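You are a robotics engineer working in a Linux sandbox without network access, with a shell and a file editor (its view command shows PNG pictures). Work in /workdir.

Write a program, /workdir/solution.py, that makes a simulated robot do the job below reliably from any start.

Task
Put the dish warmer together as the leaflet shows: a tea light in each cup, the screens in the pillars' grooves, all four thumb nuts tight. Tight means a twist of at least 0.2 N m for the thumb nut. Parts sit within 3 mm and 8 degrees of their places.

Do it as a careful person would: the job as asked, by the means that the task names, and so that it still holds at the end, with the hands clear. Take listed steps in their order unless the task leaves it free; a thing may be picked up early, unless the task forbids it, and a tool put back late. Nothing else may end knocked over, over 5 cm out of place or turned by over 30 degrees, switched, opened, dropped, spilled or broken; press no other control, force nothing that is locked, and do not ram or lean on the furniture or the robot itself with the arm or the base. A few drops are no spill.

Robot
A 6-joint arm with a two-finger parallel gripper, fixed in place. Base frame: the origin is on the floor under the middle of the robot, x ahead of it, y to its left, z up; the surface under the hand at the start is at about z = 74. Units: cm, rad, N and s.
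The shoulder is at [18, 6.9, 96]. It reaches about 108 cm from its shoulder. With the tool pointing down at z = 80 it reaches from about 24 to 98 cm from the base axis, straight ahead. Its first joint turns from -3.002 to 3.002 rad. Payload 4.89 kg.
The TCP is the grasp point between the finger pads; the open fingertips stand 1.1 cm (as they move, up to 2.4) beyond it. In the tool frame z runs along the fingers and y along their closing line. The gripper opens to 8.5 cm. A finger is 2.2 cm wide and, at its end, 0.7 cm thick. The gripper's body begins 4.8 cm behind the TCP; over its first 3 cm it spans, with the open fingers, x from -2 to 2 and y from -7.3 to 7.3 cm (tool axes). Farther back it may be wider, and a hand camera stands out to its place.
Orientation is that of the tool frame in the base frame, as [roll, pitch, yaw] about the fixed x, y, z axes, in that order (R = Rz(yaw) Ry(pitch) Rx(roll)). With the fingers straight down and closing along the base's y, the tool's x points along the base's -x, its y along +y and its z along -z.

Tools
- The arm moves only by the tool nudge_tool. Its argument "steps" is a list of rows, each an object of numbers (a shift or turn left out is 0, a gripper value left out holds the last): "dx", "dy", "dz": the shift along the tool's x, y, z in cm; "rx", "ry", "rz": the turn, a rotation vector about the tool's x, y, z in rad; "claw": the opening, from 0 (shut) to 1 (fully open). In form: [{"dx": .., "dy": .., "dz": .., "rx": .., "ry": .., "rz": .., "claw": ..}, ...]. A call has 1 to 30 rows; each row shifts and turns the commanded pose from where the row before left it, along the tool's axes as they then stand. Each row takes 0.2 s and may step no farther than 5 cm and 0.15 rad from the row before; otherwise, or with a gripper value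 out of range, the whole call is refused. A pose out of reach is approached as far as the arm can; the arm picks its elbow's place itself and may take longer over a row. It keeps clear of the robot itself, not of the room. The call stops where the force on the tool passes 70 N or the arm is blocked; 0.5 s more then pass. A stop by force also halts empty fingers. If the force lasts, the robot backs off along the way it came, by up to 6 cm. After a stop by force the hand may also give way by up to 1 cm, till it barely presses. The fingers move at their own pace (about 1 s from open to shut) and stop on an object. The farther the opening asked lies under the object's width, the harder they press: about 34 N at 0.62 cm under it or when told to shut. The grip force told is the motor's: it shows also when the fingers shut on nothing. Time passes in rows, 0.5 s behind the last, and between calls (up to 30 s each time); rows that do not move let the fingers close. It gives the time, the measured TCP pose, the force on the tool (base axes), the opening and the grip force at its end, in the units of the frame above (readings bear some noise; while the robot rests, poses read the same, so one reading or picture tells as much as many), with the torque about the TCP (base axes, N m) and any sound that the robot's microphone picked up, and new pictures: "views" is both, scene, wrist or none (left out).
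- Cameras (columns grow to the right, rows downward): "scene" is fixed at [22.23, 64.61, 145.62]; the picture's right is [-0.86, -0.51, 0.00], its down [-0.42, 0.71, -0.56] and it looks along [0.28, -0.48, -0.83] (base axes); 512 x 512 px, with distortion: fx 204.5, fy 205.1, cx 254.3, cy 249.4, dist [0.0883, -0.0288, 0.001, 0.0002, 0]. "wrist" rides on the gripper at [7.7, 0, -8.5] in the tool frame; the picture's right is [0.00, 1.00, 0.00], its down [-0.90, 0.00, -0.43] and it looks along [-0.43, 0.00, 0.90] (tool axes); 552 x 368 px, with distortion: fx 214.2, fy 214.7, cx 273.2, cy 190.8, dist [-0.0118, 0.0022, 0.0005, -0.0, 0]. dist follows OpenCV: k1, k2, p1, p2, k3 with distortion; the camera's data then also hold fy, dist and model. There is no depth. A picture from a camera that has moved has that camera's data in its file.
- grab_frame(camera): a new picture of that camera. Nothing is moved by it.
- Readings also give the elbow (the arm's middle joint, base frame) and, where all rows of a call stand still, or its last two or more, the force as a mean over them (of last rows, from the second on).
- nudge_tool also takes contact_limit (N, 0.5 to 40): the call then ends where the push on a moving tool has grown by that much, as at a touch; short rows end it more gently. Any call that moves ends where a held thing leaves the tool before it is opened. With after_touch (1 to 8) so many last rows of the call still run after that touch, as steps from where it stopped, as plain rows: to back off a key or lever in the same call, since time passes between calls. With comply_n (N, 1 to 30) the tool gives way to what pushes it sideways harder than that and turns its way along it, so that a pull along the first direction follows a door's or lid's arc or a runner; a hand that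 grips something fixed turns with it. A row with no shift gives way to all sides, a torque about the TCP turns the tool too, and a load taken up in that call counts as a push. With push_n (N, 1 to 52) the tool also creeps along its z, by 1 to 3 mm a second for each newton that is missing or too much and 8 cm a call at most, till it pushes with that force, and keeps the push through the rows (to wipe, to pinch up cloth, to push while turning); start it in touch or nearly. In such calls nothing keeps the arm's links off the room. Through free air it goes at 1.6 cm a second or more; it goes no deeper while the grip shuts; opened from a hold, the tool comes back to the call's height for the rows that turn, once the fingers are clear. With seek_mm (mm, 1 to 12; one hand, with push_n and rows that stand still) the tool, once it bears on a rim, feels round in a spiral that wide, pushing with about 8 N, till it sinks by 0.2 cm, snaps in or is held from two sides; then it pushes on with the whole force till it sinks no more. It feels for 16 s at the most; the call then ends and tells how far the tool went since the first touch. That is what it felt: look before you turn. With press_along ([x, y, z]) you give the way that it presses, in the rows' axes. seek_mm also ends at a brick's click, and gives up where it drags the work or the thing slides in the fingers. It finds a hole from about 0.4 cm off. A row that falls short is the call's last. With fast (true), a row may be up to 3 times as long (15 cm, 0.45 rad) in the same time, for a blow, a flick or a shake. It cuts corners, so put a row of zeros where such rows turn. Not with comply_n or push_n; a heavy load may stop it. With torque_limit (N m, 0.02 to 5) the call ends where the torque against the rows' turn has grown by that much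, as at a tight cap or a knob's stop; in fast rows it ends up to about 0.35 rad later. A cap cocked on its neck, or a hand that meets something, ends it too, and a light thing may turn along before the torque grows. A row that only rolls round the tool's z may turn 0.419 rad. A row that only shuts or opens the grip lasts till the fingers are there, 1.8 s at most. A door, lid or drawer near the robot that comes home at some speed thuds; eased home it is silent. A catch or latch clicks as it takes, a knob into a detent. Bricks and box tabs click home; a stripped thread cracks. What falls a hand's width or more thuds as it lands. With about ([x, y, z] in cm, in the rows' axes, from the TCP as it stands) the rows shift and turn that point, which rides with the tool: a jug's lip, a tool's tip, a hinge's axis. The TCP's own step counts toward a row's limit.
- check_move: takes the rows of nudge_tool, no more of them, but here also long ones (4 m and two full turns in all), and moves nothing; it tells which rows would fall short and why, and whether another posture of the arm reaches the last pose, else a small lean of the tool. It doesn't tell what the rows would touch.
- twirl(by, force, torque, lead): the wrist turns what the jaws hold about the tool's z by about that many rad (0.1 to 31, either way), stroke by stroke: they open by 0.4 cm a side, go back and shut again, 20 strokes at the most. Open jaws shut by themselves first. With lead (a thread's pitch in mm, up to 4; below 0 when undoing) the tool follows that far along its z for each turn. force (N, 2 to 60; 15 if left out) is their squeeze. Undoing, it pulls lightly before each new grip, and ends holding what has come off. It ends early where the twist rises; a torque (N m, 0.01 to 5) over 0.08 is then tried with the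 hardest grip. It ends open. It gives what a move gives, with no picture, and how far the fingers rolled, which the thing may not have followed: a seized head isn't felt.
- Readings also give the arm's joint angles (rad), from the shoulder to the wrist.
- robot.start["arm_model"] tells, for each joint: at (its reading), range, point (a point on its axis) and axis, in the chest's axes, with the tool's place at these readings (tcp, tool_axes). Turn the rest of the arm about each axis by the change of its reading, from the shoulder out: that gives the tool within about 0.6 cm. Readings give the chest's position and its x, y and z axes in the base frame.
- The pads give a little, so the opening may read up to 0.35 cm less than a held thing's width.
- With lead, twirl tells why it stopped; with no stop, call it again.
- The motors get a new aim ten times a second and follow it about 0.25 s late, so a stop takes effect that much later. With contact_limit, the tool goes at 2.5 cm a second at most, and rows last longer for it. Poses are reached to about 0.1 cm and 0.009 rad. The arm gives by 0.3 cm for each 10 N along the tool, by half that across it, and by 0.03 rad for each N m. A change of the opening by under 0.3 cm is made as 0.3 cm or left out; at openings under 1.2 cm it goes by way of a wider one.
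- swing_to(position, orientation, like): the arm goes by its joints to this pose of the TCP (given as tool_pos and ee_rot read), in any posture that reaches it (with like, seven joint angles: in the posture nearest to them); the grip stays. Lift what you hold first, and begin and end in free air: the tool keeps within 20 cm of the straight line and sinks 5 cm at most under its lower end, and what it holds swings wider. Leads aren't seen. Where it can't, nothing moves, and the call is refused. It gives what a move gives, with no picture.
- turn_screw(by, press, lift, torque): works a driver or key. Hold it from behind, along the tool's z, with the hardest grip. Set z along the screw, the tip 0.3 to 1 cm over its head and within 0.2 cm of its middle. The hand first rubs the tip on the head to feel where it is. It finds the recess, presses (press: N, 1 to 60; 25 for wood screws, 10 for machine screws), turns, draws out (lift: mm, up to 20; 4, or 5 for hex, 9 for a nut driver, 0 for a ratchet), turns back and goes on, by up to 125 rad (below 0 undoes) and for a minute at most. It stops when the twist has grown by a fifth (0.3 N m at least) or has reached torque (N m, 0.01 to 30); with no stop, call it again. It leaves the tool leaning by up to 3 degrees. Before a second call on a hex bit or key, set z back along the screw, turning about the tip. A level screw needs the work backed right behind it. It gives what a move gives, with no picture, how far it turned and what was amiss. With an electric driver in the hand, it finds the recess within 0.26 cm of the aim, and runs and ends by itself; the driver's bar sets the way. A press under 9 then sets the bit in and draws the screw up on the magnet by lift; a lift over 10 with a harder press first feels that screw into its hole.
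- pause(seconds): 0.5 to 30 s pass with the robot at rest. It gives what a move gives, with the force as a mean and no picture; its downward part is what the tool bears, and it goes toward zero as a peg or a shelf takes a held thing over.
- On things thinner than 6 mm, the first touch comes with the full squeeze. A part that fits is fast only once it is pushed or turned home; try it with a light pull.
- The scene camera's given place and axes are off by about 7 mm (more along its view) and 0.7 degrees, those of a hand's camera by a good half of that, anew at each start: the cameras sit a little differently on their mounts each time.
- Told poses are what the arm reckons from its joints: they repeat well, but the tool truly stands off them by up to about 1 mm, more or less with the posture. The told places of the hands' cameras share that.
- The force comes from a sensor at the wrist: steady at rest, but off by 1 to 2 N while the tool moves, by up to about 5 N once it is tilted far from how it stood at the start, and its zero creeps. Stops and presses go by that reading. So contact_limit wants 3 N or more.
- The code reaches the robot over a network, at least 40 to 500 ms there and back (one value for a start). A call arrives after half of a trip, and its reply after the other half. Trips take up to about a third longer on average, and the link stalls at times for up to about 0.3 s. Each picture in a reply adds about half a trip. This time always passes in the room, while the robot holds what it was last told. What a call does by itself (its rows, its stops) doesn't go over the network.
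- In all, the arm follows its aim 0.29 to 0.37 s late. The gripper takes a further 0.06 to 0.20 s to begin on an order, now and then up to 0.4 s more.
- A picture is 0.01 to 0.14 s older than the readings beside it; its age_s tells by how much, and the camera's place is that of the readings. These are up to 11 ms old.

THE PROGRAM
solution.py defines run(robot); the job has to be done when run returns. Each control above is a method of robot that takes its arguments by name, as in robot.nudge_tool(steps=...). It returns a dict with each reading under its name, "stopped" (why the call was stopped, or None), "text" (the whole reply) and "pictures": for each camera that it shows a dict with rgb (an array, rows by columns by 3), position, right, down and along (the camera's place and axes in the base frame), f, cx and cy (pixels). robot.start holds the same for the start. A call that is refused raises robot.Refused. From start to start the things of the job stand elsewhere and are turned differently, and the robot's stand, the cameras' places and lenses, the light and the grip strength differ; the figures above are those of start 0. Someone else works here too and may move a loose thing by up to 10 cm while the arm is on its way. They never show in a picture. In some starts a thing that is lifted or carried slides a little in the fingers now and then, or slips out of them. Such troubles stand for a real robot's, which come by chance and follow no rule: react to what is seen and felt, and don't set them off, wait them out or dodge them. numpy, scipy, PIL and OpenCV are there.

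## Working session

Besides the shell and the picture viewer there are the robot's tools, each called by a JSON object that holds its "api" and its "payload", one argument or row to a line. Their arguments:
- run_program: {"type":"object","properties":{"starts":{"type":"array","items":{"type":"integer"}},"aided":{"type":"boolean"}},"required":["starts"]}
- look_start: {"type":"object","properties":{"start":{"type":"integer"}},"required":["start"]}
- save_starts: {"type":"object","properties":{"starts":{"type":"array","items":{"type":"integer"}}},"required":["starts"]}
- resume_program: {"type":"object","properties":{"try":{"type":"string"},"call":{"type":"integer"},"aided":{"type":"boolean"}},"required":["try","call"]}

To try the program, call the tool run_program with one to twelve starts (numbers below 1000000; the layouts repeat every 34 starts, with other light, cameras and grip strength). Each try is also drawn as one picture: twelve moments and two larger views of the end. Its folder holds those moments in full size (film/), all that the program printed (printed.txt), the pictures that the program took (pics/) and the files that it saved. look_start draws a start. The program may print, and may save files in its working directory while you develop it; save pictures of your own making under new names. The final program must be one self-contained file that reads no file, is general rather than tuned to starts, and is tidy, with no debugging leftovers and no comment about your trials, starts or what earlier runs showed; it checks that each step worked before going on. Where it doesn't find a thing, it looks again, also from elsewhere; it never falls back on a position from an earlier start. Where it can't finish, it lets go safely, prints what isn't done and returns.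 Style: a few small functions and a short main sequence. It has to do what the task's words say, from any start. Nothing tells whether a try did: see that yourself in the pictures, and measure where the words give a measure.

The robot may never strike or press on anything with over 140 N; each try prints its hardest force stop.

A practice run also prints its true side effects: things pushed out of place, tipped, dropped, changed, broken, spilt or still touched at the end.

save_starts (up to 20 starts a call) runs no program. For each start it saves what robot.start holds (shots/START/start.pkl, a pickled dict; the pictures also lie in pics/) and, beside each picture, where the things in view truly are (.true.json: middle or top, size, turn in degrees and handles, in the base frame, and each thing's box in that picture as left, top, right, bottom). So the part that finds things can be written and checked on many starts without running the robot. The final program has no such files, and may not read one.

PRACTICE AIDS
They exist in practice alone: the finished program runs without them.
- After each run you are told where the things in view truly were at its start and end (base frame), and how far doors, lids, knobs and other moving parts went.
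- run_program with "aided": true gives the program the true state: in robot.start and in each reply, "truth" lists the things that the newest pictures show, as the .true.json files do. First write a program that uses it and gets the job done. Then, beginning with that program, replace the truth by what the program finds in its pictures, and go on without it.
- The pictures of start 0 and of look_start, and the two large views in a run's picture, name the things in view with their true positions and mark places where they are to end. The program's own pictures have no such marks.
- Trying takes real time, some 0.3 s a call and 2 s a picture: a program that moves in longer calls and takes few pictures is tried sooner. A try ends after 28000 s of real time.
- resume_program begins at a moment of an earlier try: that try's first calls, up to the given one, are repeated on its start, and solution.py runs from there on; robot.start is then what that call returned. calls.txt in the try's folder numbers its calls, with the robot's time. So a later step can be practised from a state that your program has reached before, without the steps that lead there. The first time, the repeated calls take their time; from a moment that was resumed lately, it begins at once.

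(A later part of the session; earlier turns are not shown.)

```bash
cd /workdir; ls; ls dev dev/src; wc -l dev/src/*; cat dev/build.sh; cat dev/src/a_geom.py dev/src/b_arm.py
```

```text
dev
pics
runs
shots
solution.py
start0
dev:
build.sh
c1.py
dv.py
exp1.py
exp2.py
exp3.py
exp4.py
exp5.py
exp6.py
exp7.py
hooks.py
k1.py
k2.py
k3.py
layouts.py
lib0.py
logm.py
lv.py
m0.npy
m1.npy
m1.py
m2.py
m3.py
m4.py
m5.py
m6.py
m7.py
m8.py
mkres.py
mont.py
mount_start0.npy
mount_start1.npy
mount_start13.npy
mount_start14.npy
mount_start2.npy
mount_start24.npy
mount_start5.npy
mount_start8.npy
out
q.py
room.py
sheet.py
src
st.py
t1.py
truth.py
vis0.py

dev/src:
a_geom.py
b_arm.py
c_parts.py
d_view.py
e_find.py
f_bench.py
g_hand.py
h_job.py
   82 dev/src/a_geom.py
  150 dev/src/b_arm.py
  162 dev/src/c_parts.py
  144 dev/src/d_view.py
   86 dev/src/e_find.py
  211 dev/src/f_bench.py
  166 dev/src/g_hand.py
  196 dev/src/h_job.py
 1197 total
#!/bin/sh
cd /workdir; cat dev/src/*.py dev/hooks.py > solution.py; python -c "import solution"; rm -rf __pycache__
"""Puts the dish warmer together: cups, tea lights, pillars, screens, grate and thumb nuts.

Lengths are in cm and angles in rad. A pose is a 4 x 4 matrix in the robot's base frame. The origin
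of a part is the middle of its underside (of a pillar: the middle of the bore), with z up.
"""
import itertools
import math

import cv2
import numpy as np
from scipy.spatial.transform import Rotation

TABLE = 74.0
UP = np.array([0.0, 0.0, 1.0])
SIGNS = list(itertools.product((1, -1), repeat=2))


class Trouble(Exception):
    """A step did not work out; the message tells what was seen or felt."""


# ---------------------------------------------------------------- poses

def pose(place=(0, 0, 0), turn=(0, 0, 0)):
    matrix = np.eye(4)
    matrix[:3, :3] = cv2.Rodrigues(np.array(turn, float))[0]
    matrix[:3, 3] = place
    return matrix


def upright(x, y, z, yaw=0.0):
    return pose((x, y, z), (0, 0, yaw))


def shifted(frame, by):
    return pose(by) @ frame


def raised(frame, by):
    return shifted(frame, by * UP)


def inverse(frame):
    return np.linalg.inv(frame)


def carry(frame, points):
    return np.asarray(points) @ frame[:3, :3].T + frame[:3, 3]


def turn_of(frame):
    return Rotation.from_matrix(frame[:3, :3]).as_rotvec()


def yaw_of(frame):
    return math.atan2(frame[1, 0], frame[0, 0])


def wrap(angle, period=2 * math.pi):
    return (angle + period / 2) % period - period / 2


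def heading(yaw):
    return np.array([math.cos(yaw), math.sin(yaw), 0.0])


def apart(a, b):
    """Level distance between two poses."""
    return math.dist(a[:2, 3], b[:2, 3])


def hand_pose(place, yaw, lean=(0, 0, 0)):
    """The tool pointing down with its camera facing along yaw, the fingertips swung out by lean."""
    return pose(place, np.cross(lean, UP)) @ pose(turn=yaw * UP) @ np.diag([-1.0, 1, -1, 1])


def yaw_and_lean(tool):
    out = tool[:3, 2] * (1, 1, 0)
    lean = out / np.sinc(math.acos(np.clip(-tool[2, 2], -1, 1)) / math.pi)
    level = pose(turn=np.cross(UP, lean)) @ tool
    return math.atan2(-level[1, 0], -level[0, 0]), lean


# ---------------------------------------------------------------- the arm

SHOULDER = np.array([6.0, 0.0, 96.0])
SIDE_OFFSET, WRIST_LINK, HAND_LENGTH, STRETCH = 13.4, 10.04, 24.18, 81.7
FULL_OPENING = 8.5


def azimuth(place):
    return math.atan2(place[1] - SHOULDER[1], place[0] - SHOULDER[0])


def posture(tool):
    """First and last joint angle, the reach left over, and the middles of the wrist's housings."""
    wrist = tool[:3, 3] - HAND_LENGTH * tool[:3, 2]
    first = azimuth(wrist) - math.asin(min(1, SIDE_OFFSET / math.dist(wrist[:2], SHOULDER[:2])))
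    side = heading(first + math.pi / 2)
    link = np.cross(tool[:3, 2], side)
    link /= np.linalg.norm(link)
    knuckle = wrist - WRIST_LINK * link
    forearm = knuckle - SIDE_OFFSET * side
    last = math.atan2(-link @ tool[:3, 1], -link @ tool[:3, 0])
    return first, -last, STRETCH - math.dist(forearm, SHOULDER), np.array([wrist, knuckle, forearm])


def reachable(*tools, spare=0.6):
    return all(abs(last) < 2.95 and spare < left < 58 for _, last, left, _ in map(posture, tools))


def straight_way(start, goal, step=4.5):
    """Poses from start to goal, turning the way that the last joint's range allows."""
    (yaw, lean), (end_yaw, end_lean) = yaw_and_lean(start), yaw_and_lean(goal)
    (first, last), (end_first, end_last) = posture(start)[:2], posture(goal)[:2]
    swing = end_first - first - end_last + last
    swing += wrap(end_yaw - yaw - swing)
    shift = goal[:3, 3] - start[:3, 3]
    count = math.ceil(max(np.linalg.norm(shift) / step, 0.5,
                          math.hypot(swing, 1.3 * np.linalg.norm(end_lean - lean)) / 0.135))
    return [hand_pose(start[:3, 3] + s * shift, yaw + s * swing, lean + s * (end_lean - lean))
            for s in np.linspace(0, 1, count + 1)]


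def tip_depth(opening):
    """How far the fingertips stand beyond the TCP."""
    return float(np.interp(opening, (2.7, 3.8, 4.8, 6.5, 7.5, 8.5), (2.42, 2.3, 2.14, 1.8, 1.5, 1.11)))


def hand_boxes(opening):
    """Boxes round the fingers, their links, the body and the camera, in the tool frame."""
    half, tip = opening / 2, tip_depth(opening)
    finger = [((-1.1, half, tip - 3.9), (1.1, half + 0.9, tip)),
              ((-1.4, half + 0.3, tip - 4.5), (1.4, half + 1.5, tip - 0.9)),
              ((-1.9, half, -5.5), (1.9, min(half + 4.0, 7.3), tip - 3.6))]
    mirrored = [((lo[0], -hi[1], lo[2]), (hi[0], -lo[1], hi[2])) for lo, hi in finger]
    body = [((-2, -7.3, -9), (2, 7.3, -4.8)), ((-6, -4, -22), (4, 4, -7)), ((4, -2.3, -12), (10.3, 2.3, -7.2))]
    return np.array(finger + mirrored + body)


def lowest(tool, boxes):
    """The height of the lowest corner of boxes in the tool frame."""
    return tool[2, 3] + (boxes * tool[2, :3]).min(1).sum(1).min()


def clearance(tool, boxes, cloud):
    """How far the hand's boxes and the wrist stay from a cloud of points; below 0 out of reach."""
    if not reachable(tool):
        return -1.0
    local = carry(inverse(tool), cloud)
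    local = local[(abs(local) < abs(boxes).max((0, 1)) + 3).all(1), None]
    outside = np.maximum(np.maximum(boxes[:, 0] - local, local - boxes[:, 1]), 0)
    wrist = np.linalg.norm(cloud[cloud[:, 2] > TABLE + 3, None] - posture(tool)[3], axis=2)
    return min(np.linalg.norm(outside, axis=2).min(initial=3), wrist.min(initial=10) - 7)


class Arm:
    """Moves the tool to absolute poses. The robot takes steps from its last aim and does not tell
    that aim, so it is estimated from the readings."""

    def __init__(self, robot):
        self.robot = robot
        self.read(robot.start)
        self.lose_aim()

    def read(self, reply):
        self.reply = reply
        self.tool = pose(reply["tool_pos"], Rotation.from_euler("xyz", reply["ee_rot"]).as_rotvec())
        self.opening = reply["gripper_width"]
        return reply

    def lose_aim(self):
        self.aim, self.doubt = self.tool.copy(), np.diag([0.06] * 3 + [0.004] * 3) ** 2

    def track_aim(self, goal):
        """One Kalman step: a wrong idea of the aim's turn shows as a miss that grows with the way."""
        spread = np.eye(6)
        spread[:3, 3:] = np.cross(goal[:3, 3] - self.aim[:3, 3], np.eye(3))
        doubt = spread @ self.doubt @ spread.T + np.diag([0.003] * 3 + [0.0001] * 3) ** 2
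        miss = np.r_[self.tool[:3, 3] - goal[:3, 3], turn_of(self.tool @ inverse(goal))]
        if np.linalg.norm(miss[:3]) > 0.7 or np.linalg.norm(miss[3:]) > 0.03:
            return self.lose_aim()
        gain = doubt @ np.linalg.inv(doubt + np.diag([0.04] * 3 + [0.003] * 3) ** 2)
        fix = gain @ miss
        self.aim, self.doubt = pose(turn=fix[3:]) @ goal, doubt - gain @ doubt
        self.aim[:3, 3] = goal[:3, 3] + fix[:3]

    def move(self, goal, opening=None, step=4.5, look=False, touch=None):
        """Goes straight to goal. With touch (N) it stops at a contact, and tells whether it did."""
        way = straight_way(self.aim, goal, step)
        way += [way[-1]] * (2 if look else 0)
        for i in range(0, len(way) - 1, 30):
            leg = way[i:i + 31]
            rows = [dict(zip(("dx", "dy", "dz", "rx", "ry", "rz"), map(float, [*d[:3, 3], *turn_of(d)])))
                    for d in (inverse(a) @ b for a, b in zip(leg, leg[1:]))]
            if opening is not None:
                rows[0]["claw"] = float(np.clip(opening / FULL_OPENING, 0, 1))
            options = {"contact_limit": touch} if touch else {}
            if look and i + 31 >= len(way):
                options["views"] = "wrist"
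            if self.read(self.robot.nudge_tool(steps=rows, **options))["stopped"]:
                return self.stopped(goal, touch)
        if touch:
            self.aim = goal.copy()
        else:
            self.track_aim(goal)
        return False

    def stopped(self, goal, touch):
        why = self.reply["stopped"]
        if not touch or "as much as was asked" not in why:
            self.lose_aim()
            raise Trouble(why)
        line = goal[:3, 3] - self.aim[:3, 3]
        line /= np.linalg.norm(line)
        self.aim = shifted(self.aim, line * (line @ (self.tool[:3, 3] - self.aim[:3, 3])))
        self.doubt[:3, :3] += np.outer(line, line) * 0.1 ** 2
        return True

    def dial(self, goal, tolerance):
        """Goes to goal until its turn is met; the arm ignores small turns, so it swings away first."""
        for _ in range(8):
            self.move(goal)
            if np.linalg.norm(turn_of(self.tool @ inverse(goal)) * (0.5, 0.5, 1)) < tolerance:
                return
            self.move(goal @ pose(turn=(0, 0, 0.04)))
        self.move(goal)

    def fingers(self, opening, look=False):
        row = {"claw": float(np.clip(opening / FULL_OPENING, 0, 1))}
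        self.read(self.robot.nudge_tool(steps=[row, {"dz": 0.0}], **({"views": "wrist"} if look else {})))
```

```bash
cd /workdir; cat dev/src/c_parts.py dev/src/d_view.py
```

```text
# ---------------------------------------------------------------- the parts

PLATE_TOP, RING_HEIGHT, ROD_TOP, CUP_FLOOR, PILLAR_HEIGHT, RAIL = 1.2, 0.5, 9.1, 0.5, 6.2, 0.5
RINGS = (-6.8, 0.0, 6.8)
RODS = [(11.5 * sx, 5.5 * sy) for sx, sy in SIGNS]
BARS = (-6.8, -2.27, 2.27, 6.8)
ALL_ROUND, LENGTHWISE, CROSSWISE = np.arange(24) * math.pi / 12, (0, math.pi), (math.pi / 2, -math.pi / 2)


def circle(radius, x=0.0, y=0.0):
    angles = np.linspace(0, 2 * math.pi, int(12 + 10 * radius), endpoint=False)
    return (x, y) + radius / math.cos(angles[1] / 2) * np.c_[np.cos(angles), np.sin(angles)]


def oblong(half_x, half_y, x=0.0, y=0.0):
    return (x, y) + np.array([(-1, -1), (1, -1), (1, 1), (-1, 1)]) * (half_x, half_y)


def spread(start, end, count):
    return np.linspace(start, end, 2 * max(1, round(count)) + 1)[1::2]


def prism(outline, low, high, spacing=0.4, posts=3, creases=True):
    """Samples of a prism's edges, posts of them on each upright one. A row holds the point, the
    tangent, the normals of the two faces, and whether the edge shows when both faces do."""
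    ends = np.roll(outline, -1, axis=0)
    ways = np.array([heading(math.atan2(y, x)) for x, y in ends - outline])
    outs, rows = np.cross(ways, UP), []
    for start, end, way, out, before in zip(outline, ends, ways, outs, np.roll(outs, 1, axis=0)):
        for point in spread(start, end, max(math.dist(start, end) / spacing, 3 * (len(outline) == 4))):
            rows += [[*point, high, *way, *UP, *out, creases], [*point, low, *way, *-UP, *out, creases]]
        rows += [[*start, z, *UP, *before, *out, creases and before @ out < 0.5] for z in spread(low, high, posts)]
    return np.array(rows, float)


def rim(outline, z, facing=1):
    """Samples of a hole's edge in a face that looks up (1) or down (-1)."""
    rows = prism(outline, z, z)
    rows = rows[rows[:, 8] == facing]
    rows[:, 9:12] = rows[:, 6:9]
    return rows


def plate_edges():
    """The plate's bevelled top edge, trusted only from well inside, where it hides its own shadow."""
    rows = prism(oblong(13.5, 7.5), 0, PLATE_TOP - 0.13, creases=False)
    rows[:, 11] = 0.24
    return rows[rows[:, 8] == 1]


def screen_edges():
    """A screen's edges. From steeply above only its bright top counts, and the ends of that fourfold."""
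    rows = prism(oblong(10.4, 0.15), 0, 4.6, 0.5, 14, False)
    rows[:, [8, 11]] -= 0.5 * (rows[:, [8, 11]] == 0)
    return np.vstack([rows, *[rows[(rows[:, 8] == 1) & (abs(rows[:, 9]) > 0.5)]] * 3])


def block(outline, low, high):
    return [(*outline.min(0), low), (*outline.max(0), high)]


def round_blocks(radius, high):
    return [block(oblong(radius * math.cos(a), radius * math.sin(a)), 0, high) for a in (0.4, 0.8, 1.2)]


class Kind:
    """One sort of part.

    edges and blocks are its shape, and period is the turn about z that leaves it the same. It is
    taken as found where the share sure of its edges shows. A pinch is (x, y, the height of the
    fingertips, the hand's yaw, width); it is carried by its pinches and may be dragged by its handles.
    """

    def __init__(self, name, edges, blocks, count=0, colour=None, period=0.0, sure=0.6, pinches=(), handles=()):
        self.name, self.count, self.colour, self.period, self.sure = name, count, colour, period, sure
        self.edges, self.blocks, self.pinches, self.handles = np.vstack(edges), np.array(blocks, float), pinches, handles
        self.points = np.unique(np.vstack([self.edges[:, :3], *self.blocks]), axis=0)
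        self.middle = (self.points.min(0) + self.points.max(0)) / 2
        self.size = np.ptp(self.points, axis=0)
        self.large = self.size.max() > 10


def disc(name, radius, height, holes, tips, **more):
    return Kind(name, [prism(circle(radius), 0, height), *holes], round_blocks(radius, height),
                pinches=[(0, 0, tips, yaw, 2 * radius) for yaw in ALL_ROUND], **more)


PILLAR_OUTLINE = np.array([(-1, -1), (1.7, -1), (1.7, -0.23), (1, -0.23), (1, 0.23), (1.7, 0.23), (1.7, 1), (-1, 1)])
GRATE_PRISMS = ([(oblong(13.5, 1.4, y=y), 0, RAIL) for y in (-5.5, 5.5)]
                + [(oblong(0.44, 6.5, x=x), RAIL, 2.3) for x in BARS])
LEAFLET_PRISMS = [(oblong(14 - z / 2.4, 21.5, x=14 + z / 2.4), z, z + 1.5) for z in np.arange(0, 26, 1.5)]

BASE = Kind("base", [plate_edges()] + [prism(circle(0.35, *rod), PLATE_TOP, ROD_TOP, 1, 10, False) for rod in RODS],
            [block(oblong(13.3, 7.3), 0, 1.0)], 1, "dark", math.pi, 0.62,
            handles=[(*rod, 5.5, yaw, 0.7) for rod in RODS for yaw in ALL_ROUND[::2]])
CUP = disc("cup", 2.36, 1.5, [rim(circle(2.0), 1.5)], count=3, colour="teal", sure=0.6, tips=0.65)
TEA = disc("tea light", 1.9, 1.8, [], count=3, colour="pale", sure=0.8, tips=0.7)
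NUT = disc("thumb nut", 1.32, 1.5, [rim(circle(0.42), 1.5), rim(circle(0.42), 0, -1)],
           count=4, colour="brass", sure=0.75, tips=0.4)
PILLAR = Kind("pillar", [prism(PILLAR_OUTLINE, 0, PILLAR_HEIGHT, 0.3, 4),
                         rim(circle(0.44), PILLAR_HEIGHT), rim(circle(0.44), 0, -1)],
              [block(oblong(1, 1), 0, PILLAR_HEIGHT)]
              + [block(oblong(0.35, 0.385, 1.35, y), 0, PILLAR_HEIGHT) for y in (-0.615, 0.615)],
              4, "pale", 2 * math.pi, 0.65,
              [(0, 0, 3.3, yaw, 2.0) for yaw in LENGTHWISE] + [(0.35, 0, 3.3, yaw, 2.7) for yaw in CROSSWISE])
SCREEN = Kind("screen", [screen_edges()], [block(oblong(10.4, 0.15), 0, 4.6)],
              2, "copper", math.pi, 0.75, [(-1.2 * math.cos(yaw), 0, 3.2, yaw, 0.3) for yaw in LENGTHWISE])
GRATE = Kind("grate", [prism(*part, 0.6, 1, False) for part in GRATE_PRISMS] + [rim(circle(0.47, *rod), RAIL) for rod in RODS],
             [block(*part) for part in GRATE_PRISMS], 1, "red", math.pi, 0.68,
             [(0, 0, 1.0, yaw, 5.5) for yaw in CROSSWISE],
             [(x, y, 1.0, yaw, 1.0) for x in BARS[::3] for y in (-2.5, 0, 2.5) for yaw in CROSSWISE]
             + [(*rod, 0.12, yaw, 2.8) for rod in RODS for yaw in LENGTHWISE])
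RACK = Kind("rack", [prism(oblong(6, 3.8), 0, 2.4)], [block(oblong(6, 3.8), 0, 0.6)])
LEAFLET = Kind("leaflet", [prism(*part, 1.5, 1) for part in LEAFLET_PRISMS], [block(*part) for part in LEAFLET_PRISMS[2::4]])
KINDS = (BASE, GRATE, SCREEN, CUP, NUT, TEA, PILLAR)


class Rest:
    """One way in which a part can lie on the table: its pose there, the heights at which it shows
    its colour, the turns at which to look for it, and the finer turns to try round each of those."""

    def __init__(self, kind, turn=(0, 0, 0), levels=(1.0,), lift=0.0):
        points = carry(pose(turn=turn), kind.points)
        self.pose = pose((lift - points[:, 2].min()) * UP, turn)
        self.levels = lift + np.ptp(points[:, 2]) * np.array(levels)
        period = kind.period if abs(self.pose[2, 2]) > 0.5 else 2 * math.pi
        self.yaws, self.turns = [0.0], np.arange(0, period + 0.01, 0.2)
        if np.ptp(points[:, :2], axis=0).max() > 5.5:
            self.yaws = np.arange(0, math.pi, 0.08)
            self.turns = (np.arange(0, period, math.pi)[:, None] + np.linspace(-0.09, 0.09, 7)).ravel()


STANDING = {BASE: Rest(BASE, levels=(0.1,)), CUP: Rest(CUP, levels=(0.7,)), TEA: Rest(TEA), PILLAR: Rest(PILLAR),
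            SCREEN: Rest(SCREEN, levels=(0.3, 0.6, 0.9), lift=0.6), GRATE: Rest(GRATE, levels=(0.3,)), NUT: Rest(NUT)}


class Thing:
    """One part and where it is believed to be. seat is its place on the base, once it sits there."""

    def __init__(self, kind, at):
        self.kind, self.pose, self.seat, self.held = kind, at, None, False

    @property
    def middle(self):
        return carry(self.pose, self.kind.middle)

    @property
    def points(self):
        return carry(self.pose, self.kind.points)

    @property
    def floor(self):
        return self.points[:, 2].min()

    def gap(self, points):
        """How far the points lie outside the thing's bounds, seen from above."""
        level = np.array(points, float)
        level[..., 2] = self.middle[2]
        outside = abs(carry(inverse(self.pose), level) - self.kind.middle) - self.kind.size / 2
        return np.linalg.norm(np.maximum(outside, 0), axis=-1)


# ---------------------------------------------------------------- pictures

def ramp(value, zero, one):
    return np.clip((value - zero) / (one - zero), 0, 1)


def sample(image, pixels):
    flat = np.asarray(pixels, np.float32).reshape(-1, pixels.shape[-2], 2)
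    found = cv2.remap(image, flat, None, cv2.INTER_LINEAR)
    return found.reshape(pixels.shape[:-1] + image.shape[2:])


def colour_masks(log, clear):
    """How well each pixel matches each colour, judged against the pale blue of the table."""
    def shades(image):
        return image[..., 0] - image[..., 2], image[..., 1] - image[..., ::2].mean(-1), image.mean(-1)
    warm, green, light = shades(log)
    blue = (clear > 0) & (abs(warm + 0.3) < 0.24) & (abs(green - 0.03) < 0.1)
    table = np.median(log[blue], axis=0) if blue.sum() > 500 else np.median(log[clear > 0], axis=0) + (-0.1, 0, 0.1)
    warm, green, light = shades(log - table)
    return {"table": ramp(abs(warm), 0.17, 0.1) * ramp(abs(green), 0.12, 0.07),
            "teal": ramp(warm, 0.05, -0.15) * ramp(green, 0.08, 0.18),
            "pale": ramp(warm, 0.07, 0.16) * ramp(warm, 0.8, 0.6) * ramp(light, -0.5, -0.25),
            "brass": ramp(warm, 0.45, 0.8) * ramp(green, -0.05, 0.08),
            "copper": ramp(warm, 0.7, 1.1) * ramp(green, -0.35, -0.2),
            "red": ramp(warm, 0.7, 1.1) * ramp(green, -0.2, -0.35),
            "dark": ramp(light, -0.3, -0.6) * ramp(warm, 0.12, 0.22) * ramp(warm, 1.0, 0.8)}


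def edge_field(log):
    """The strength of the edge at each pixel, as a vector at twice the angle of its normal."""
    slope = (cv2.Sobel(log, cv2.CV_32F, 1, 0) + 1j * cv2.Sobel(log, cv2.CV_32F, 0, 1)) / 8
    doubled = (slope * slope).mean(2)
    doubled /= abs(doubled) + 0.03 ** 2
    return np.dstack([doubled.real, doubled.imag]).astype(np.float32)


class View:
    """A picture of the wrist camera. mount is the camera's true pose relative to the told one."""

    def __init__(self, picture, tool, opening, mount):
        self.picture, self.tool = picture, tool
        self.told = pose(picture["position"])
        self.told[:3, :3] = Rotation.from_matrix(np.c_[picture["right"], picture["down"], picture["along"]]).as_matrix()
        self.camera = self.told @ mount
        rgb = picture["rgb"].astype(np.float32)
        self.light = (rgb / 255) ** 2.2
        self.clear = np.zeros(rgb.shape[:2], np.float32)
        self.clear[3:-3, 3:-3] = 1
        for box in hand_boxes(opening)[:7]:
            corners = self.project(carry(tool, list(itertools.product(*box.T))))
            cv2.fillConvexPoly(self.clear, cv2.convexHull(corners.round().astype(np.int32)), 0)
        log = np.log(cv2.GaussianBlur(rgb, (0, 0), 0.8) + 6)
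        self.masks, self.field = colour_masks(log, self.clear), edge_field(log)

    def project(self, points, camera=None):
        local = carry(inverse(self.camera if camera is None else camera), points)
        x, y = (local[..., i] / np.maximum(local[..., 2], 0.01) for i in (0, 1))
        k1, k2, p1, p2, k3 = self.picture["dist"]
        r = np.minimum(x * x + y * y, 4)
        radial = 1 + r * (k1 + r * (k2 + r * k3))
        bent = np.stack([x * radial + 2 * p1 * x * y + p2 * (r + 2 * x * x),
                         y * radial + 2 * p2 * x * y + p1 * (r + 2 * y * y)], -1)
        return bent * (self.picture["f"], self.picture["fy"]) + (self.picture["cx"] - 0.5, self.picture["cy"] - 0.5)

    def hidden(self, points, things):
        """Which points lie behind a block of one of the things."""
        covered = np.zeros(len(points), bool)
        for thing in things:
            to_part = inverse(thing.pose)
            start = carry(to_part, points)[:, None]
            ray = carry(to_part, self.camera[:3, 3]) - start + 1e-9
            low, high = ((thing.kind.blocks[:, i] + inset - start) / ray for i, inset in ((0, 0.04), (1, -0.04)))
            enter, leave = np.minimum(low, high).max(2), np.maximum(low, high).min(2)
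            covered |= ((enter < leave) & (leave > 0) & (enter < 1)).any(1)
        return covered

    def edges(self, thing, others=()):
        """The thing's edge samples in this picture: points, their normals in the picture, and the
        share of its edges that nothing covers. Edges at its foot are lost in the shadow there."""
        edges = thing.kind.edges
        eye = carry(inverse(thing.pose), self.camera[:3, 3]) - edges[:, :3]
        first, second = ((eye * edges[:, i:i + 3]).sum(1) > 0 for i in (6, 9))
        edges = edges[(first != second) | (first & second & (edges[:, 12] > 0))]
        points = carry(thing.pose, edges[:, :3])
        edges = edges[(thing.held | (points[:, 2] > thing.floor + 0.15)) & ~self.hidden(points, [thing])]
        points = carry(thing.pose, edges[:, :3])
        pixels = self.project(points)
        tangents = self.project(carry(thing.pose, edges[:, :3] + 0.01 * edges[:, 3:6])) - pixels
        normals = tangents[:, ::-1] * (1, -1) / (np.linalg.norm(tangents, axis=1, keepdims=True) + 1e-9)
        shown = (sample(self.clear, pixels) > 0.9) & ~self.hidden(points, others)
        return points[shown], normals[shown], shown.mean()

    def nearest_edges(self, pixels, normals, reach):
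        """For each pixel, how far along its normal the likeliest edge lies, and that edge's contrast."""
        steps = np.arange(-reach - 1, reach + 1.01, 0.25)
        lines = pixels[:, None] + steps[:, None] * normals[:, None]
        along = (normals[:, ::-1] * (1, -1))[:, None]
        profile = sum(sample(self.light, lines + k * along) for k in (-1, 0, 1)) / 3
        profile = cv2.GaussianBlur(profile, (5, 1), 1.2)
        slope = np.linalg.norm(profile[:, 4:] - profile[:, :-4], axis=2)
        contrast = (slope / (np.linalg.norm(profile[:, 2:-2], axis=2) + 0.03))[:, 1:-1]
        before, here, after = slope[:, :-2], slope[:, 1:-1], slope[:, 2:]
        contrast = contrast * ((here >= after) & (here > before))
        offsets = steps[3:-3] + 0.125 * (after - before) / np.maximum(2 * here - before - after, 1e-6)
        best = np.arange(len(pixels)), np.argmax(contrast * np.exp(-(steps[3:-3] / reach) ** 2), axis=1)
        return np.clip(offsets[best], -reach, reach), contrast[best]


def nudged(frame, change):
    """The motion that shifts and turns by change, in the axes of frame."""
    return frame @ pose(change[:3], change[3:]) @ inverse(frame)


def fit(thing, views, frame, doubt, others=(), mount_doubt=(0,) * 6, reaches=(3, 2, 1.5)):
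    """Moves the thing so that its edges lie on those in the pictures. doubt is how far it may shift
    and turn in the axes of frame. With mount_doubt the camera's mount is corrected too."""
    doubt = np.r_[doubt, mount_doubt]
    probes = np.diag(doubt)[doubt > 0] * 1e-3
    start, cameras, total = thing.pose, [view.camera for view in views], np.zeros(len(probes))
    for reach in reaches:
        found = []
        for view in views:
            points, normals, _ = view.edges(thing, others)
            if len(points):
                pixels = view.project(points)
                moves = [view.project(carry(nudged(frame, p[:6]), points), view.camera @ pose(p[6:9], p[9:])) - pixels
                         for p in probes]
                found.append(np.c_[(*view.nearest_edges(pixels, normals, reach), (moves * normals).sum(2).T * 1e3)])
        if not found:
            return
        found = np.vstack(found)
        offsets, contrast, slopes = found[:, 0], found[:, 1], found[:, 2:]
        step = np.zeros(len(probes))
        for width in np.geomspace(reach, 0.5, 6):
            weights = ramp(contrast, 0.03, 0.2) / (1 + ((offsets - slopes @ step) / width) ** 2) ** 2 / 0.5 ** 2
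            step = np.linalg.solve(slopes.T * weights @ slopes + np.eye(len(step)), slopes.T * weights @ offsets - total)
        total += step
        change = total @ probes * 1e3
        thing.pose = nudged(frame, change[:6]) @ start
        for view, camera in zip(views, cameras):
            view.camera = camera @ pose(change[6:9], change[9:])
```

```bash
cd /workdir; cat dev/src/e_find.py dev/src/f_bench.py
```

```text
# ---------------------------------------------------------------- finding parts in a picture

CELL = 0.3


def footprint(thing):
    """The thing's outline from above, as a picture centred on its middle."""
    half = int(np.linalg.norm(thing.kind.size) / 2 / CELL) + 5
    shape = np.zeros((2 * half + 1,) * 2, np.uint8)
    for box in thing.kind.blocks:
        corners = (carry(thing.pose, list(itertools.product(*box.T))) - thing.middle)[:, :2] / CELL + half
        cv2.fillConvexPoly(shape, cv2.convexHull(corners.round().astype(np.int32)), 1)
    return shape


def guesses(view, kind, rest, centre, span):
    """Poses within span of centre at which the picture has the kind's colour in the kind's outline."""
    steps = np.arange(-span - kind.size.max() / 2, span + kind.size.max() / 2, CELL)
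    cells = np.dstack([*np.meshgrid(centre[0] + steps, centre[1] + steps), np.zeros((len(steps),) * 2)])
    levels = [view.project(cells + (TABLE + z) * UP) for z in rest.levels]
    clear = np.min([sample(view.clear, pixels) for pixels in levels], axis=0)
    colour = np.min([sample(view.masks[kind.colour], pixels) for pixels in levels], axis=0) * clear
    if colour.sum() < 10:
        return []
    things, scores = [Thing(kind, upright(0, 0, TABLE, yaw) @ rest.pose) for yaw in rest.yaws], []
    for thing in things:
        inside = footprint(thing)
        around = cv2.dilate(inside, np.ones((7, 7))) - cv2.dilate(inside, np.ones((3, 3)))
        within, without = (cv2.filter2D(colour, -1, part / part.sum(), borderType=0)
                           / np.maximum(cv2.filter2D(clear, -1, part / part.sum(), borderType=0), 0.6)
                           for part in (inside, around))
        scores.append(within - without)
    score, which = np.max(scores, axis=0), np.argmax(scores, axis=0)
    peaks = np.argwhere((score > 0.2) & (score == cv2.dilate(score, np.ones((9, 9)))))
    peaks = sorted(map(tuple, peaks), key=lambda peak: -score[peak])[:2 * kind.count + 4]
    return [shifted(things[which[peak]].pose, (cells[peak] - things[which[peak]].middle) * (1, 1, 0)) for peak in peaks]


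def level_shifts(thing, view, span):
    """A grid of shifts up to span, about a pixel apart."""
    step = np.linalg.norm(thing.middle - view.camera[:3, 3]) / view.picture["f"] * 1.3
    steps = np.linspace(-span, span, 2 * math.ceil(span / step) + 1)
    return np.array(list(itertools.product(steps, steps, [0])))


def sweep(thing, view, shifts, turns=(0,), others=()):
    """Moves the thing by the one of shifts and the one of turns at which most edges agree."""
    start, frame, best = thing.pose, pose(thing.middle), (-1, thing.pose)
    for turn in turns:
        thing.pose = nudged(frame, (0, 0, 0, 0, 0, turn)) @ start
        points, normals, _ = view.edges(thing, others)
        if len(points):
            doubled = np.c_[normals[:, 0] ** 2 - normals[:, 1] ** 2, 2 * normals.prod(1)]
            scores = (sample(view.field, view.project(points + shifts[:, None])) * doubled).sum(2).mean(1)
            best = max(best, (scores.max(), shifted(thing.pose, shifts[scores.argmax()])), key=lambda b: b[0])
    thing.pose = best[1]


def support(thing, view, others=()):
    """The share of the thing's visible edges that the picture bears out, and the share visible."""
    points, normals, shown = view.edges(thing, others)
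    if len(points) < 8:
        return 0.0, 0.0
    pixels = view.project(points)
    offsets, contrast = view.nearest_edges(pixels, normals, 1.5)
    field = sample(view.field, pixels)
    aligned = np.cos(np.arctan2(field[:, 1], field[:, 0]) - 2 * np.arctan2(normals[:, 1], normals[:, 0]))
    return (ramp(contrast, 0.03, 0.1) * ramp(abs(offsets), 1.3, 0.7) * ramp(aligned, 0.3, 0.7)).mean(), shown


def on_table(thing, view, others=()):
    """The share of table among what the picture shows round the thing."""
    inside = footprint(thing)
    around = cv2.dilate(inside, np.ones((11, 11))) - cv2.dilate(inside, np.ones((9, 9)))
    cells = (np.argwhere(around)[:, ::-1] - len(inside) // 2) * CELL + thing.middle[:2]
    cells = np.c_[cells, np.full(len(cells), TABLE)]
    pixels = view.project(cells)
    shown = sample(view.clear, pixels) * ~view.hidden(cells, [thing, *others])
    return sample(view.masks["table"], pixels) @ shown / (shown.sum() + 1)


def settle(thing, view, span, turns, others=()):
    """Finds the exact place of a thing that lies about where it is believed to be."""
    sweep(thing, view, level_shifts(thing, view, span), turns, others)
    fit(thing, [view], pose(thing.middle), (0.5, 0.5, 0, 0, 0, 0.1 * (len(turns) > 1)), others, reaches=(2, 1.5, 1.5))
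    return support(thing, view, others)
# ---------------------------------------------------------------- the table and what is on it

GROUND = np.dstack([*np.meshgrid(np.arange(150.0), np.arange(-125.0, 125)), np.full((250, 150), TABLE)])
CARRY_HEIGHT = 11.0


def at_ground(chart, points):
    return sample(chart.astype(np.float32), np.atleast_2d(points)[:, :2] - GROUND[0, 0, :2])


def slant(camera, points):
    ray = points - camera[:3, 3]
    return np.linalg.norm(ray[..., :2], axis=-1) / -ray[..., 2]


class Bench:
    """The arm, the things that it has seen, and charts of where it has seen bare table and paper."""

    def __init__(self, robot):
        self.robot, self.arm, self.mount = robot, Arm(robot), np.eye(4)
        self.things, self.held, self.grip = [], None, None
        self.seen, self.bare, self.white = np.zeros((3, *GROUND.shape[:2]), np.float32)

    def of(self, kind):
        return [thing for thing in self.things if thing.kind is kind]

    @property
    def base(self):
        return self.of(BASE)[0]

    def others(self, *left_out):
        return [thing for thing in self.things if thing not in left_out]

    def cloud(self, *left_out):
        points = [thing.points for thing in self.others(self.held, *left_out)]
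        return np.vstack(points + [np.zeros((1, 3))])

    def boxes(self, opening):
        """The boxes of the hand and of what it holds."""
        if not self.held:
            return hand_boxes(opening)
        load = carry(self.grip, self.held.kind.points)
        return np.vstack([hand_boxes(opening), [(load.min(0), load.max(0))]])

    def table(self):
        """For each cell, how far it lies inside the part of the table that has been seen."""
        cells = np.argwhere(cv2.erode(np.uint8(self.bare > 0.7), np.ones((5, 5))))[:, ::-1]
        hull = cv2.convexHull(np.int32([*cells, *circle(25, *(SHOULDER - GROUND[0, 0])[:2])]))
        return cv2.distanceTransform(cv2.fillConvexPoly(np.zeros(self.bare.shape, np.uint8), hull, 1), cv2.DIST_L2, 5)

    def view(self):
        pictures = self.arm.reply.get("pictures") or self.robot.grab_frame(camera="wrist")["pictures"]
        if self.held:
            self.held.pose = self.arm.tool @ self.grip
        return View(pictures["wrist"], self.arm.tool, self.arm.opening, self.mount)

    def routes(self, goal, boxes):
        """Ways to goal, the plainest first: straight, or up, across and down."""
        def aloft(tool, height, radius):
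            inward = max(0, math.dist(tool[:2, 3], SHOULDER[:2]) - radius) * heading(azimuth(tool[:3, 3]))
            return shifted(tool, max(0, TABLE + height - lowest(tool, boxes)) * UP - inward)
        if apart(self.arm.aim, goal) < 10:
            yield [goal]
        for height, radius in itertools.product((CARRY_HEIGHT, 16, 22, 29), (120, 86, 80, 68)):
            first, last = (aloft(tool, height, radius) for tool in (self.arm.aim, goal))
            yield [first, last, goal]
            way = straight_way(first, last)
            middle = way[len(way) // 2]
            middle[:2, 3] = (SHOULDER + 50 * heading(azimuth(middle[:3, 3])))[:2]
            yield [first, middle, last, goal]

    def travel(self, goal, opening=None):
        """Takes the hand to goal by a clear way, and returns the picture from there."""
        now, then = self.boxes(self.arm.opening), self.boxes(opening or self.arm.opening)
        cloud = self.cloud()
        wanted = 0.8 * min(2, clearance(self.arm.aim, now, cloud), clearance(goal, then, cloud))
        for route in self.routes(goal, np.vstack([now, then])):
            legs = [straight_way(a, b, 2)[1:] for a, b in zip([self.arm.aim] + route, route)]
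            if all(clearance(tool, now if leg is legs[0] else then, cloud) >= max(wanted, 0)
                   for leg in legs for tool in leg):
                for i, tool in enumerate(route):
                    if tool is goal or not np.allclose(tool, self.arm.aim, atol=0.05) and not np.allclose(tool, goal):
                        self.arm.move(tool, opening if i or tool is goal else None, look=tool is goal)
                return self.view()
        raise Trouble("there is no clear way for the hand")


def chart(bench, view):
    pixels = view.project(GROUND)
    shown = sample(view.clear, pixels) * (slant(view.camera, GROUND) < 1.5)
    bench.seen += shown
    bench.bare += shown * sample(view.masks["table"], pixels)
    bench.white += shown * sample(view.masks["pale"], pixels)


def follow(bench, view, target=None):
    """Corrects the places of the loose parts that the picture shows well, and forgets those that are gone."""
    for thing in bench.others(bench.held):
        others = bench.others(thing)
        if thing.seat is None and thing.kind in KINDS[1:] and (thing is target or slant(view.camera, thing.middle) < 1.0):
            if view.edges(thing, others)[2] > (0.2 if thing is target else 0.7):
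                turns = (0, -0.04, 0.04) if thing.kind.period or abs(thing.pose[2, 2]) < 0.5 else (0,)
                if settle(thing, view, 1.0, turns, others)[0] < thing.kind.sure - 0.25:
                    bench.things.remove(thing)


def discover(bench, view, kind, rest, span):
    """Adds the parts of this kind that the picture shows where nothing was known to be."""
    for guess in guesses(view, kind, rest, view.tool[:3, 3], span):
        thing = Thing(kind, guess)
        if slant(view.camera, thing.middle) > 1.2 or any(o.gap(thing.middle) < 0.8 for o in bench.things if o.kind in KINDS):
            continue
        score, shown = settle(thing, view, 1.5 if kind.large else 1.0, rest.turns, bench.things)
        if score > kind.sure and shown > 0.6 and on_table(thing, view, bench.things) > (0.1 if kind is SCREEN else 0.5):
            bench.things.append(thing)


def notice(bench, view, target=None):
    follow(bench, view, target)
    for kind in KINDS:
        missing = len(bench.of(kind)) < kind.count
        if missing or not kind.large:
            discover(bench, view, kind, STANDING[kind], 40 if missing else 10)


def viewpoints(bench):
    """Poses high over the table, clear of its walls."""
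    inside = bench.table()
    for radius, angle, lean in itertools.product((38, 50, 62, 74, 84), np.arange(-1.6, 1.7, 0.16), (-0.25, 0, 0.25)):
        tool = hand_pose((SHOULDER + radius * heading(angle)) * (1, 1, 0) + 104 * UP, angle, lean * heading(angle))
        if reachable(tool) and at_ground(inside, [tool[:3, 3], *posture(tool)[3]]).min() > 13:
            yield tool


def survey(bench, enough, tries=25):
    """Looks down on the table, round the known parts first and ever more steeply, until enough()."""
    view, cells = bench.view(), GROUND[::3, ::3]
    clear, on_hand = cv2.erode(view.clear, np.ones((25, 25))), inverse(view.tool) @ view.camera

    def slants(tool):
        steep = slant(tool @ on_hand, cells)
        return np.where((sample(clear, view.project(cells, tool @ on_hand)) > 0.5) & (steep < 1.0), steep, 3.0)

    best = slants(view.tool)
    for _ in range(tries):
        chart(bench, view)
        notice(bench, view)
        gaps = [thing.gap(cells) for thing in bench.things if thing.kind in KINDS]
        wanted = np.exp(-(np.min(gaps, axis=0) / 22) ** 2) + 0.02 if gaps else 1
        wanted *= ((bench.table() > 0) | (bench.seen < 0.5))[::3, ::3]
        gains = [(np.sum(wanted * np.maximum(best - slants(tool), 0)), tool) for tool in viewpoints(bench)]
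        if not gains:
            raise Trouble("the camera shows no table")
        gain, tool = max(gains, key=lambda option: option[0] / (150 + apart(option[1], view.tool)))
        if enough() and np.sum(wanted * (best - slants(tool) > 1.5)) < 15:
            return
        view = bench.travel(tool, FULL_OPENING)
        best = np.minimum(best, slants(tool))


def find_leaflet(bench):
    """Finds the leaflet's stand by its lower margin, which has table before it and at both ends."""
    paper = (bench.white - bench.bare) / np.maximum(bench.seen, 1)
    offsets = np.dstack([*np.meshgrid(*[np.arange(-28.0, 29)] * 2), np.zeros((57, 57))])
    options = []
    for yaw in azimuth(bench.base.middle) + np.arange(-1.3, 1.3, 0.03):
        x, y = offsets @ heading(yaw), abs(offsets @ heading(yaw + math.pi / 2))
        margin, front, ends = (part / part.sum() for part in (
            (abs(x - 2) < 2) & (y < 21), (abs(x + 2) < 2) & (y < 21), (abs(x - 1.5) < 1.5) & (abs(y - 24) < 3)))
        score = cv2.filter2D(paper, -1, margin - front - 0.5 * ends) * (bench.base.gap(GROUND) < 30)
        options.append((score.max(), upright(*GROUND.reshape(-1, 3)[score.argmax()], yaw)))
    score, place = max(options, key=lambda option: option[0])
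    if score > 1:
        bench.things.append(Thing(LEAFLET, place))


def over_base(bench, yaw, height, lean=0.0, aside=0.0):
    """A pose from which the camera faces the middle of the base, drawn in as far as the reach asks."""
    place = bench.base.pose[:3, 3] + height * UP + (3 - 22 * lean) * heading(yaw) + aside * heading(yaw + math.pi / 2)
    tools = [hand_pose(place - back * heading(azimuth(place)), yaw, lean * heading(yaw)) for back in range(0, 16, 3)]
    boxes, cloud = bench.boxes(bench.arm.opening), bench.cloud()
    return next((tool for tool in tools if clearance(tool, boxes, cloud) > 2), None)


def calibrate(bench):
    """Finds how the camera truly sits on the hand, from views of the base from all sides."""
    base, ahead = bench.base, azimuth(bench.base.middle)
    spots = [over_base(bench, ahead + turn, *rest) for turn, *rest in (
        (0, 29), (0, 22, 0, 9), (0, 22, 0, -9), (-1.3, 18), (-2.6, 22), (-2.6, 14), (0, 16, 0.3), (0, 14), (1.3, 18), (2.6, 22))]
    views = [bench.travel(tool, FULL_OPENING) for tool in spots if tool is not None]
    others = bench.others(base)
    for reaches in ((10, 8, 6, 4, 3), (3, 2, 1.5, 1.5)):
        fit(base, views, base.pose, (1, 1, 0, 0, 0, 0.05), others, (0.5, 0.5, 0.5, 0.01, 0.01, 0.01), reaches)
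    if len(views) < 5 or np.mean([support(base, view, others)[0] for view in views]) < 0.55:
        raise Trouble("the views of the base do not agree")
    bench.mount = inverse(views[0].told) @ views[0].camera
    for view in views[:3]:
        follow(bench, view)


def get_bearings(bench):
    survey(bench, lambda: all(len(bench.of(kind)) >= kind.count for kind in KINDS))
    if not bench.of(BASE):
        raise Trouble("the base was not found")
    find_leaflet(bench)
    calibrate(bench)
    if len(bench.of(SCREEN)) > 1:
        one, other = bench.of(SCREEN)[:2]
        bench.things.append(Thing(RACK, upright(*(one.middle + other.middle)[:2] / 2, TABLE, yaw_of(one.pose))))
```

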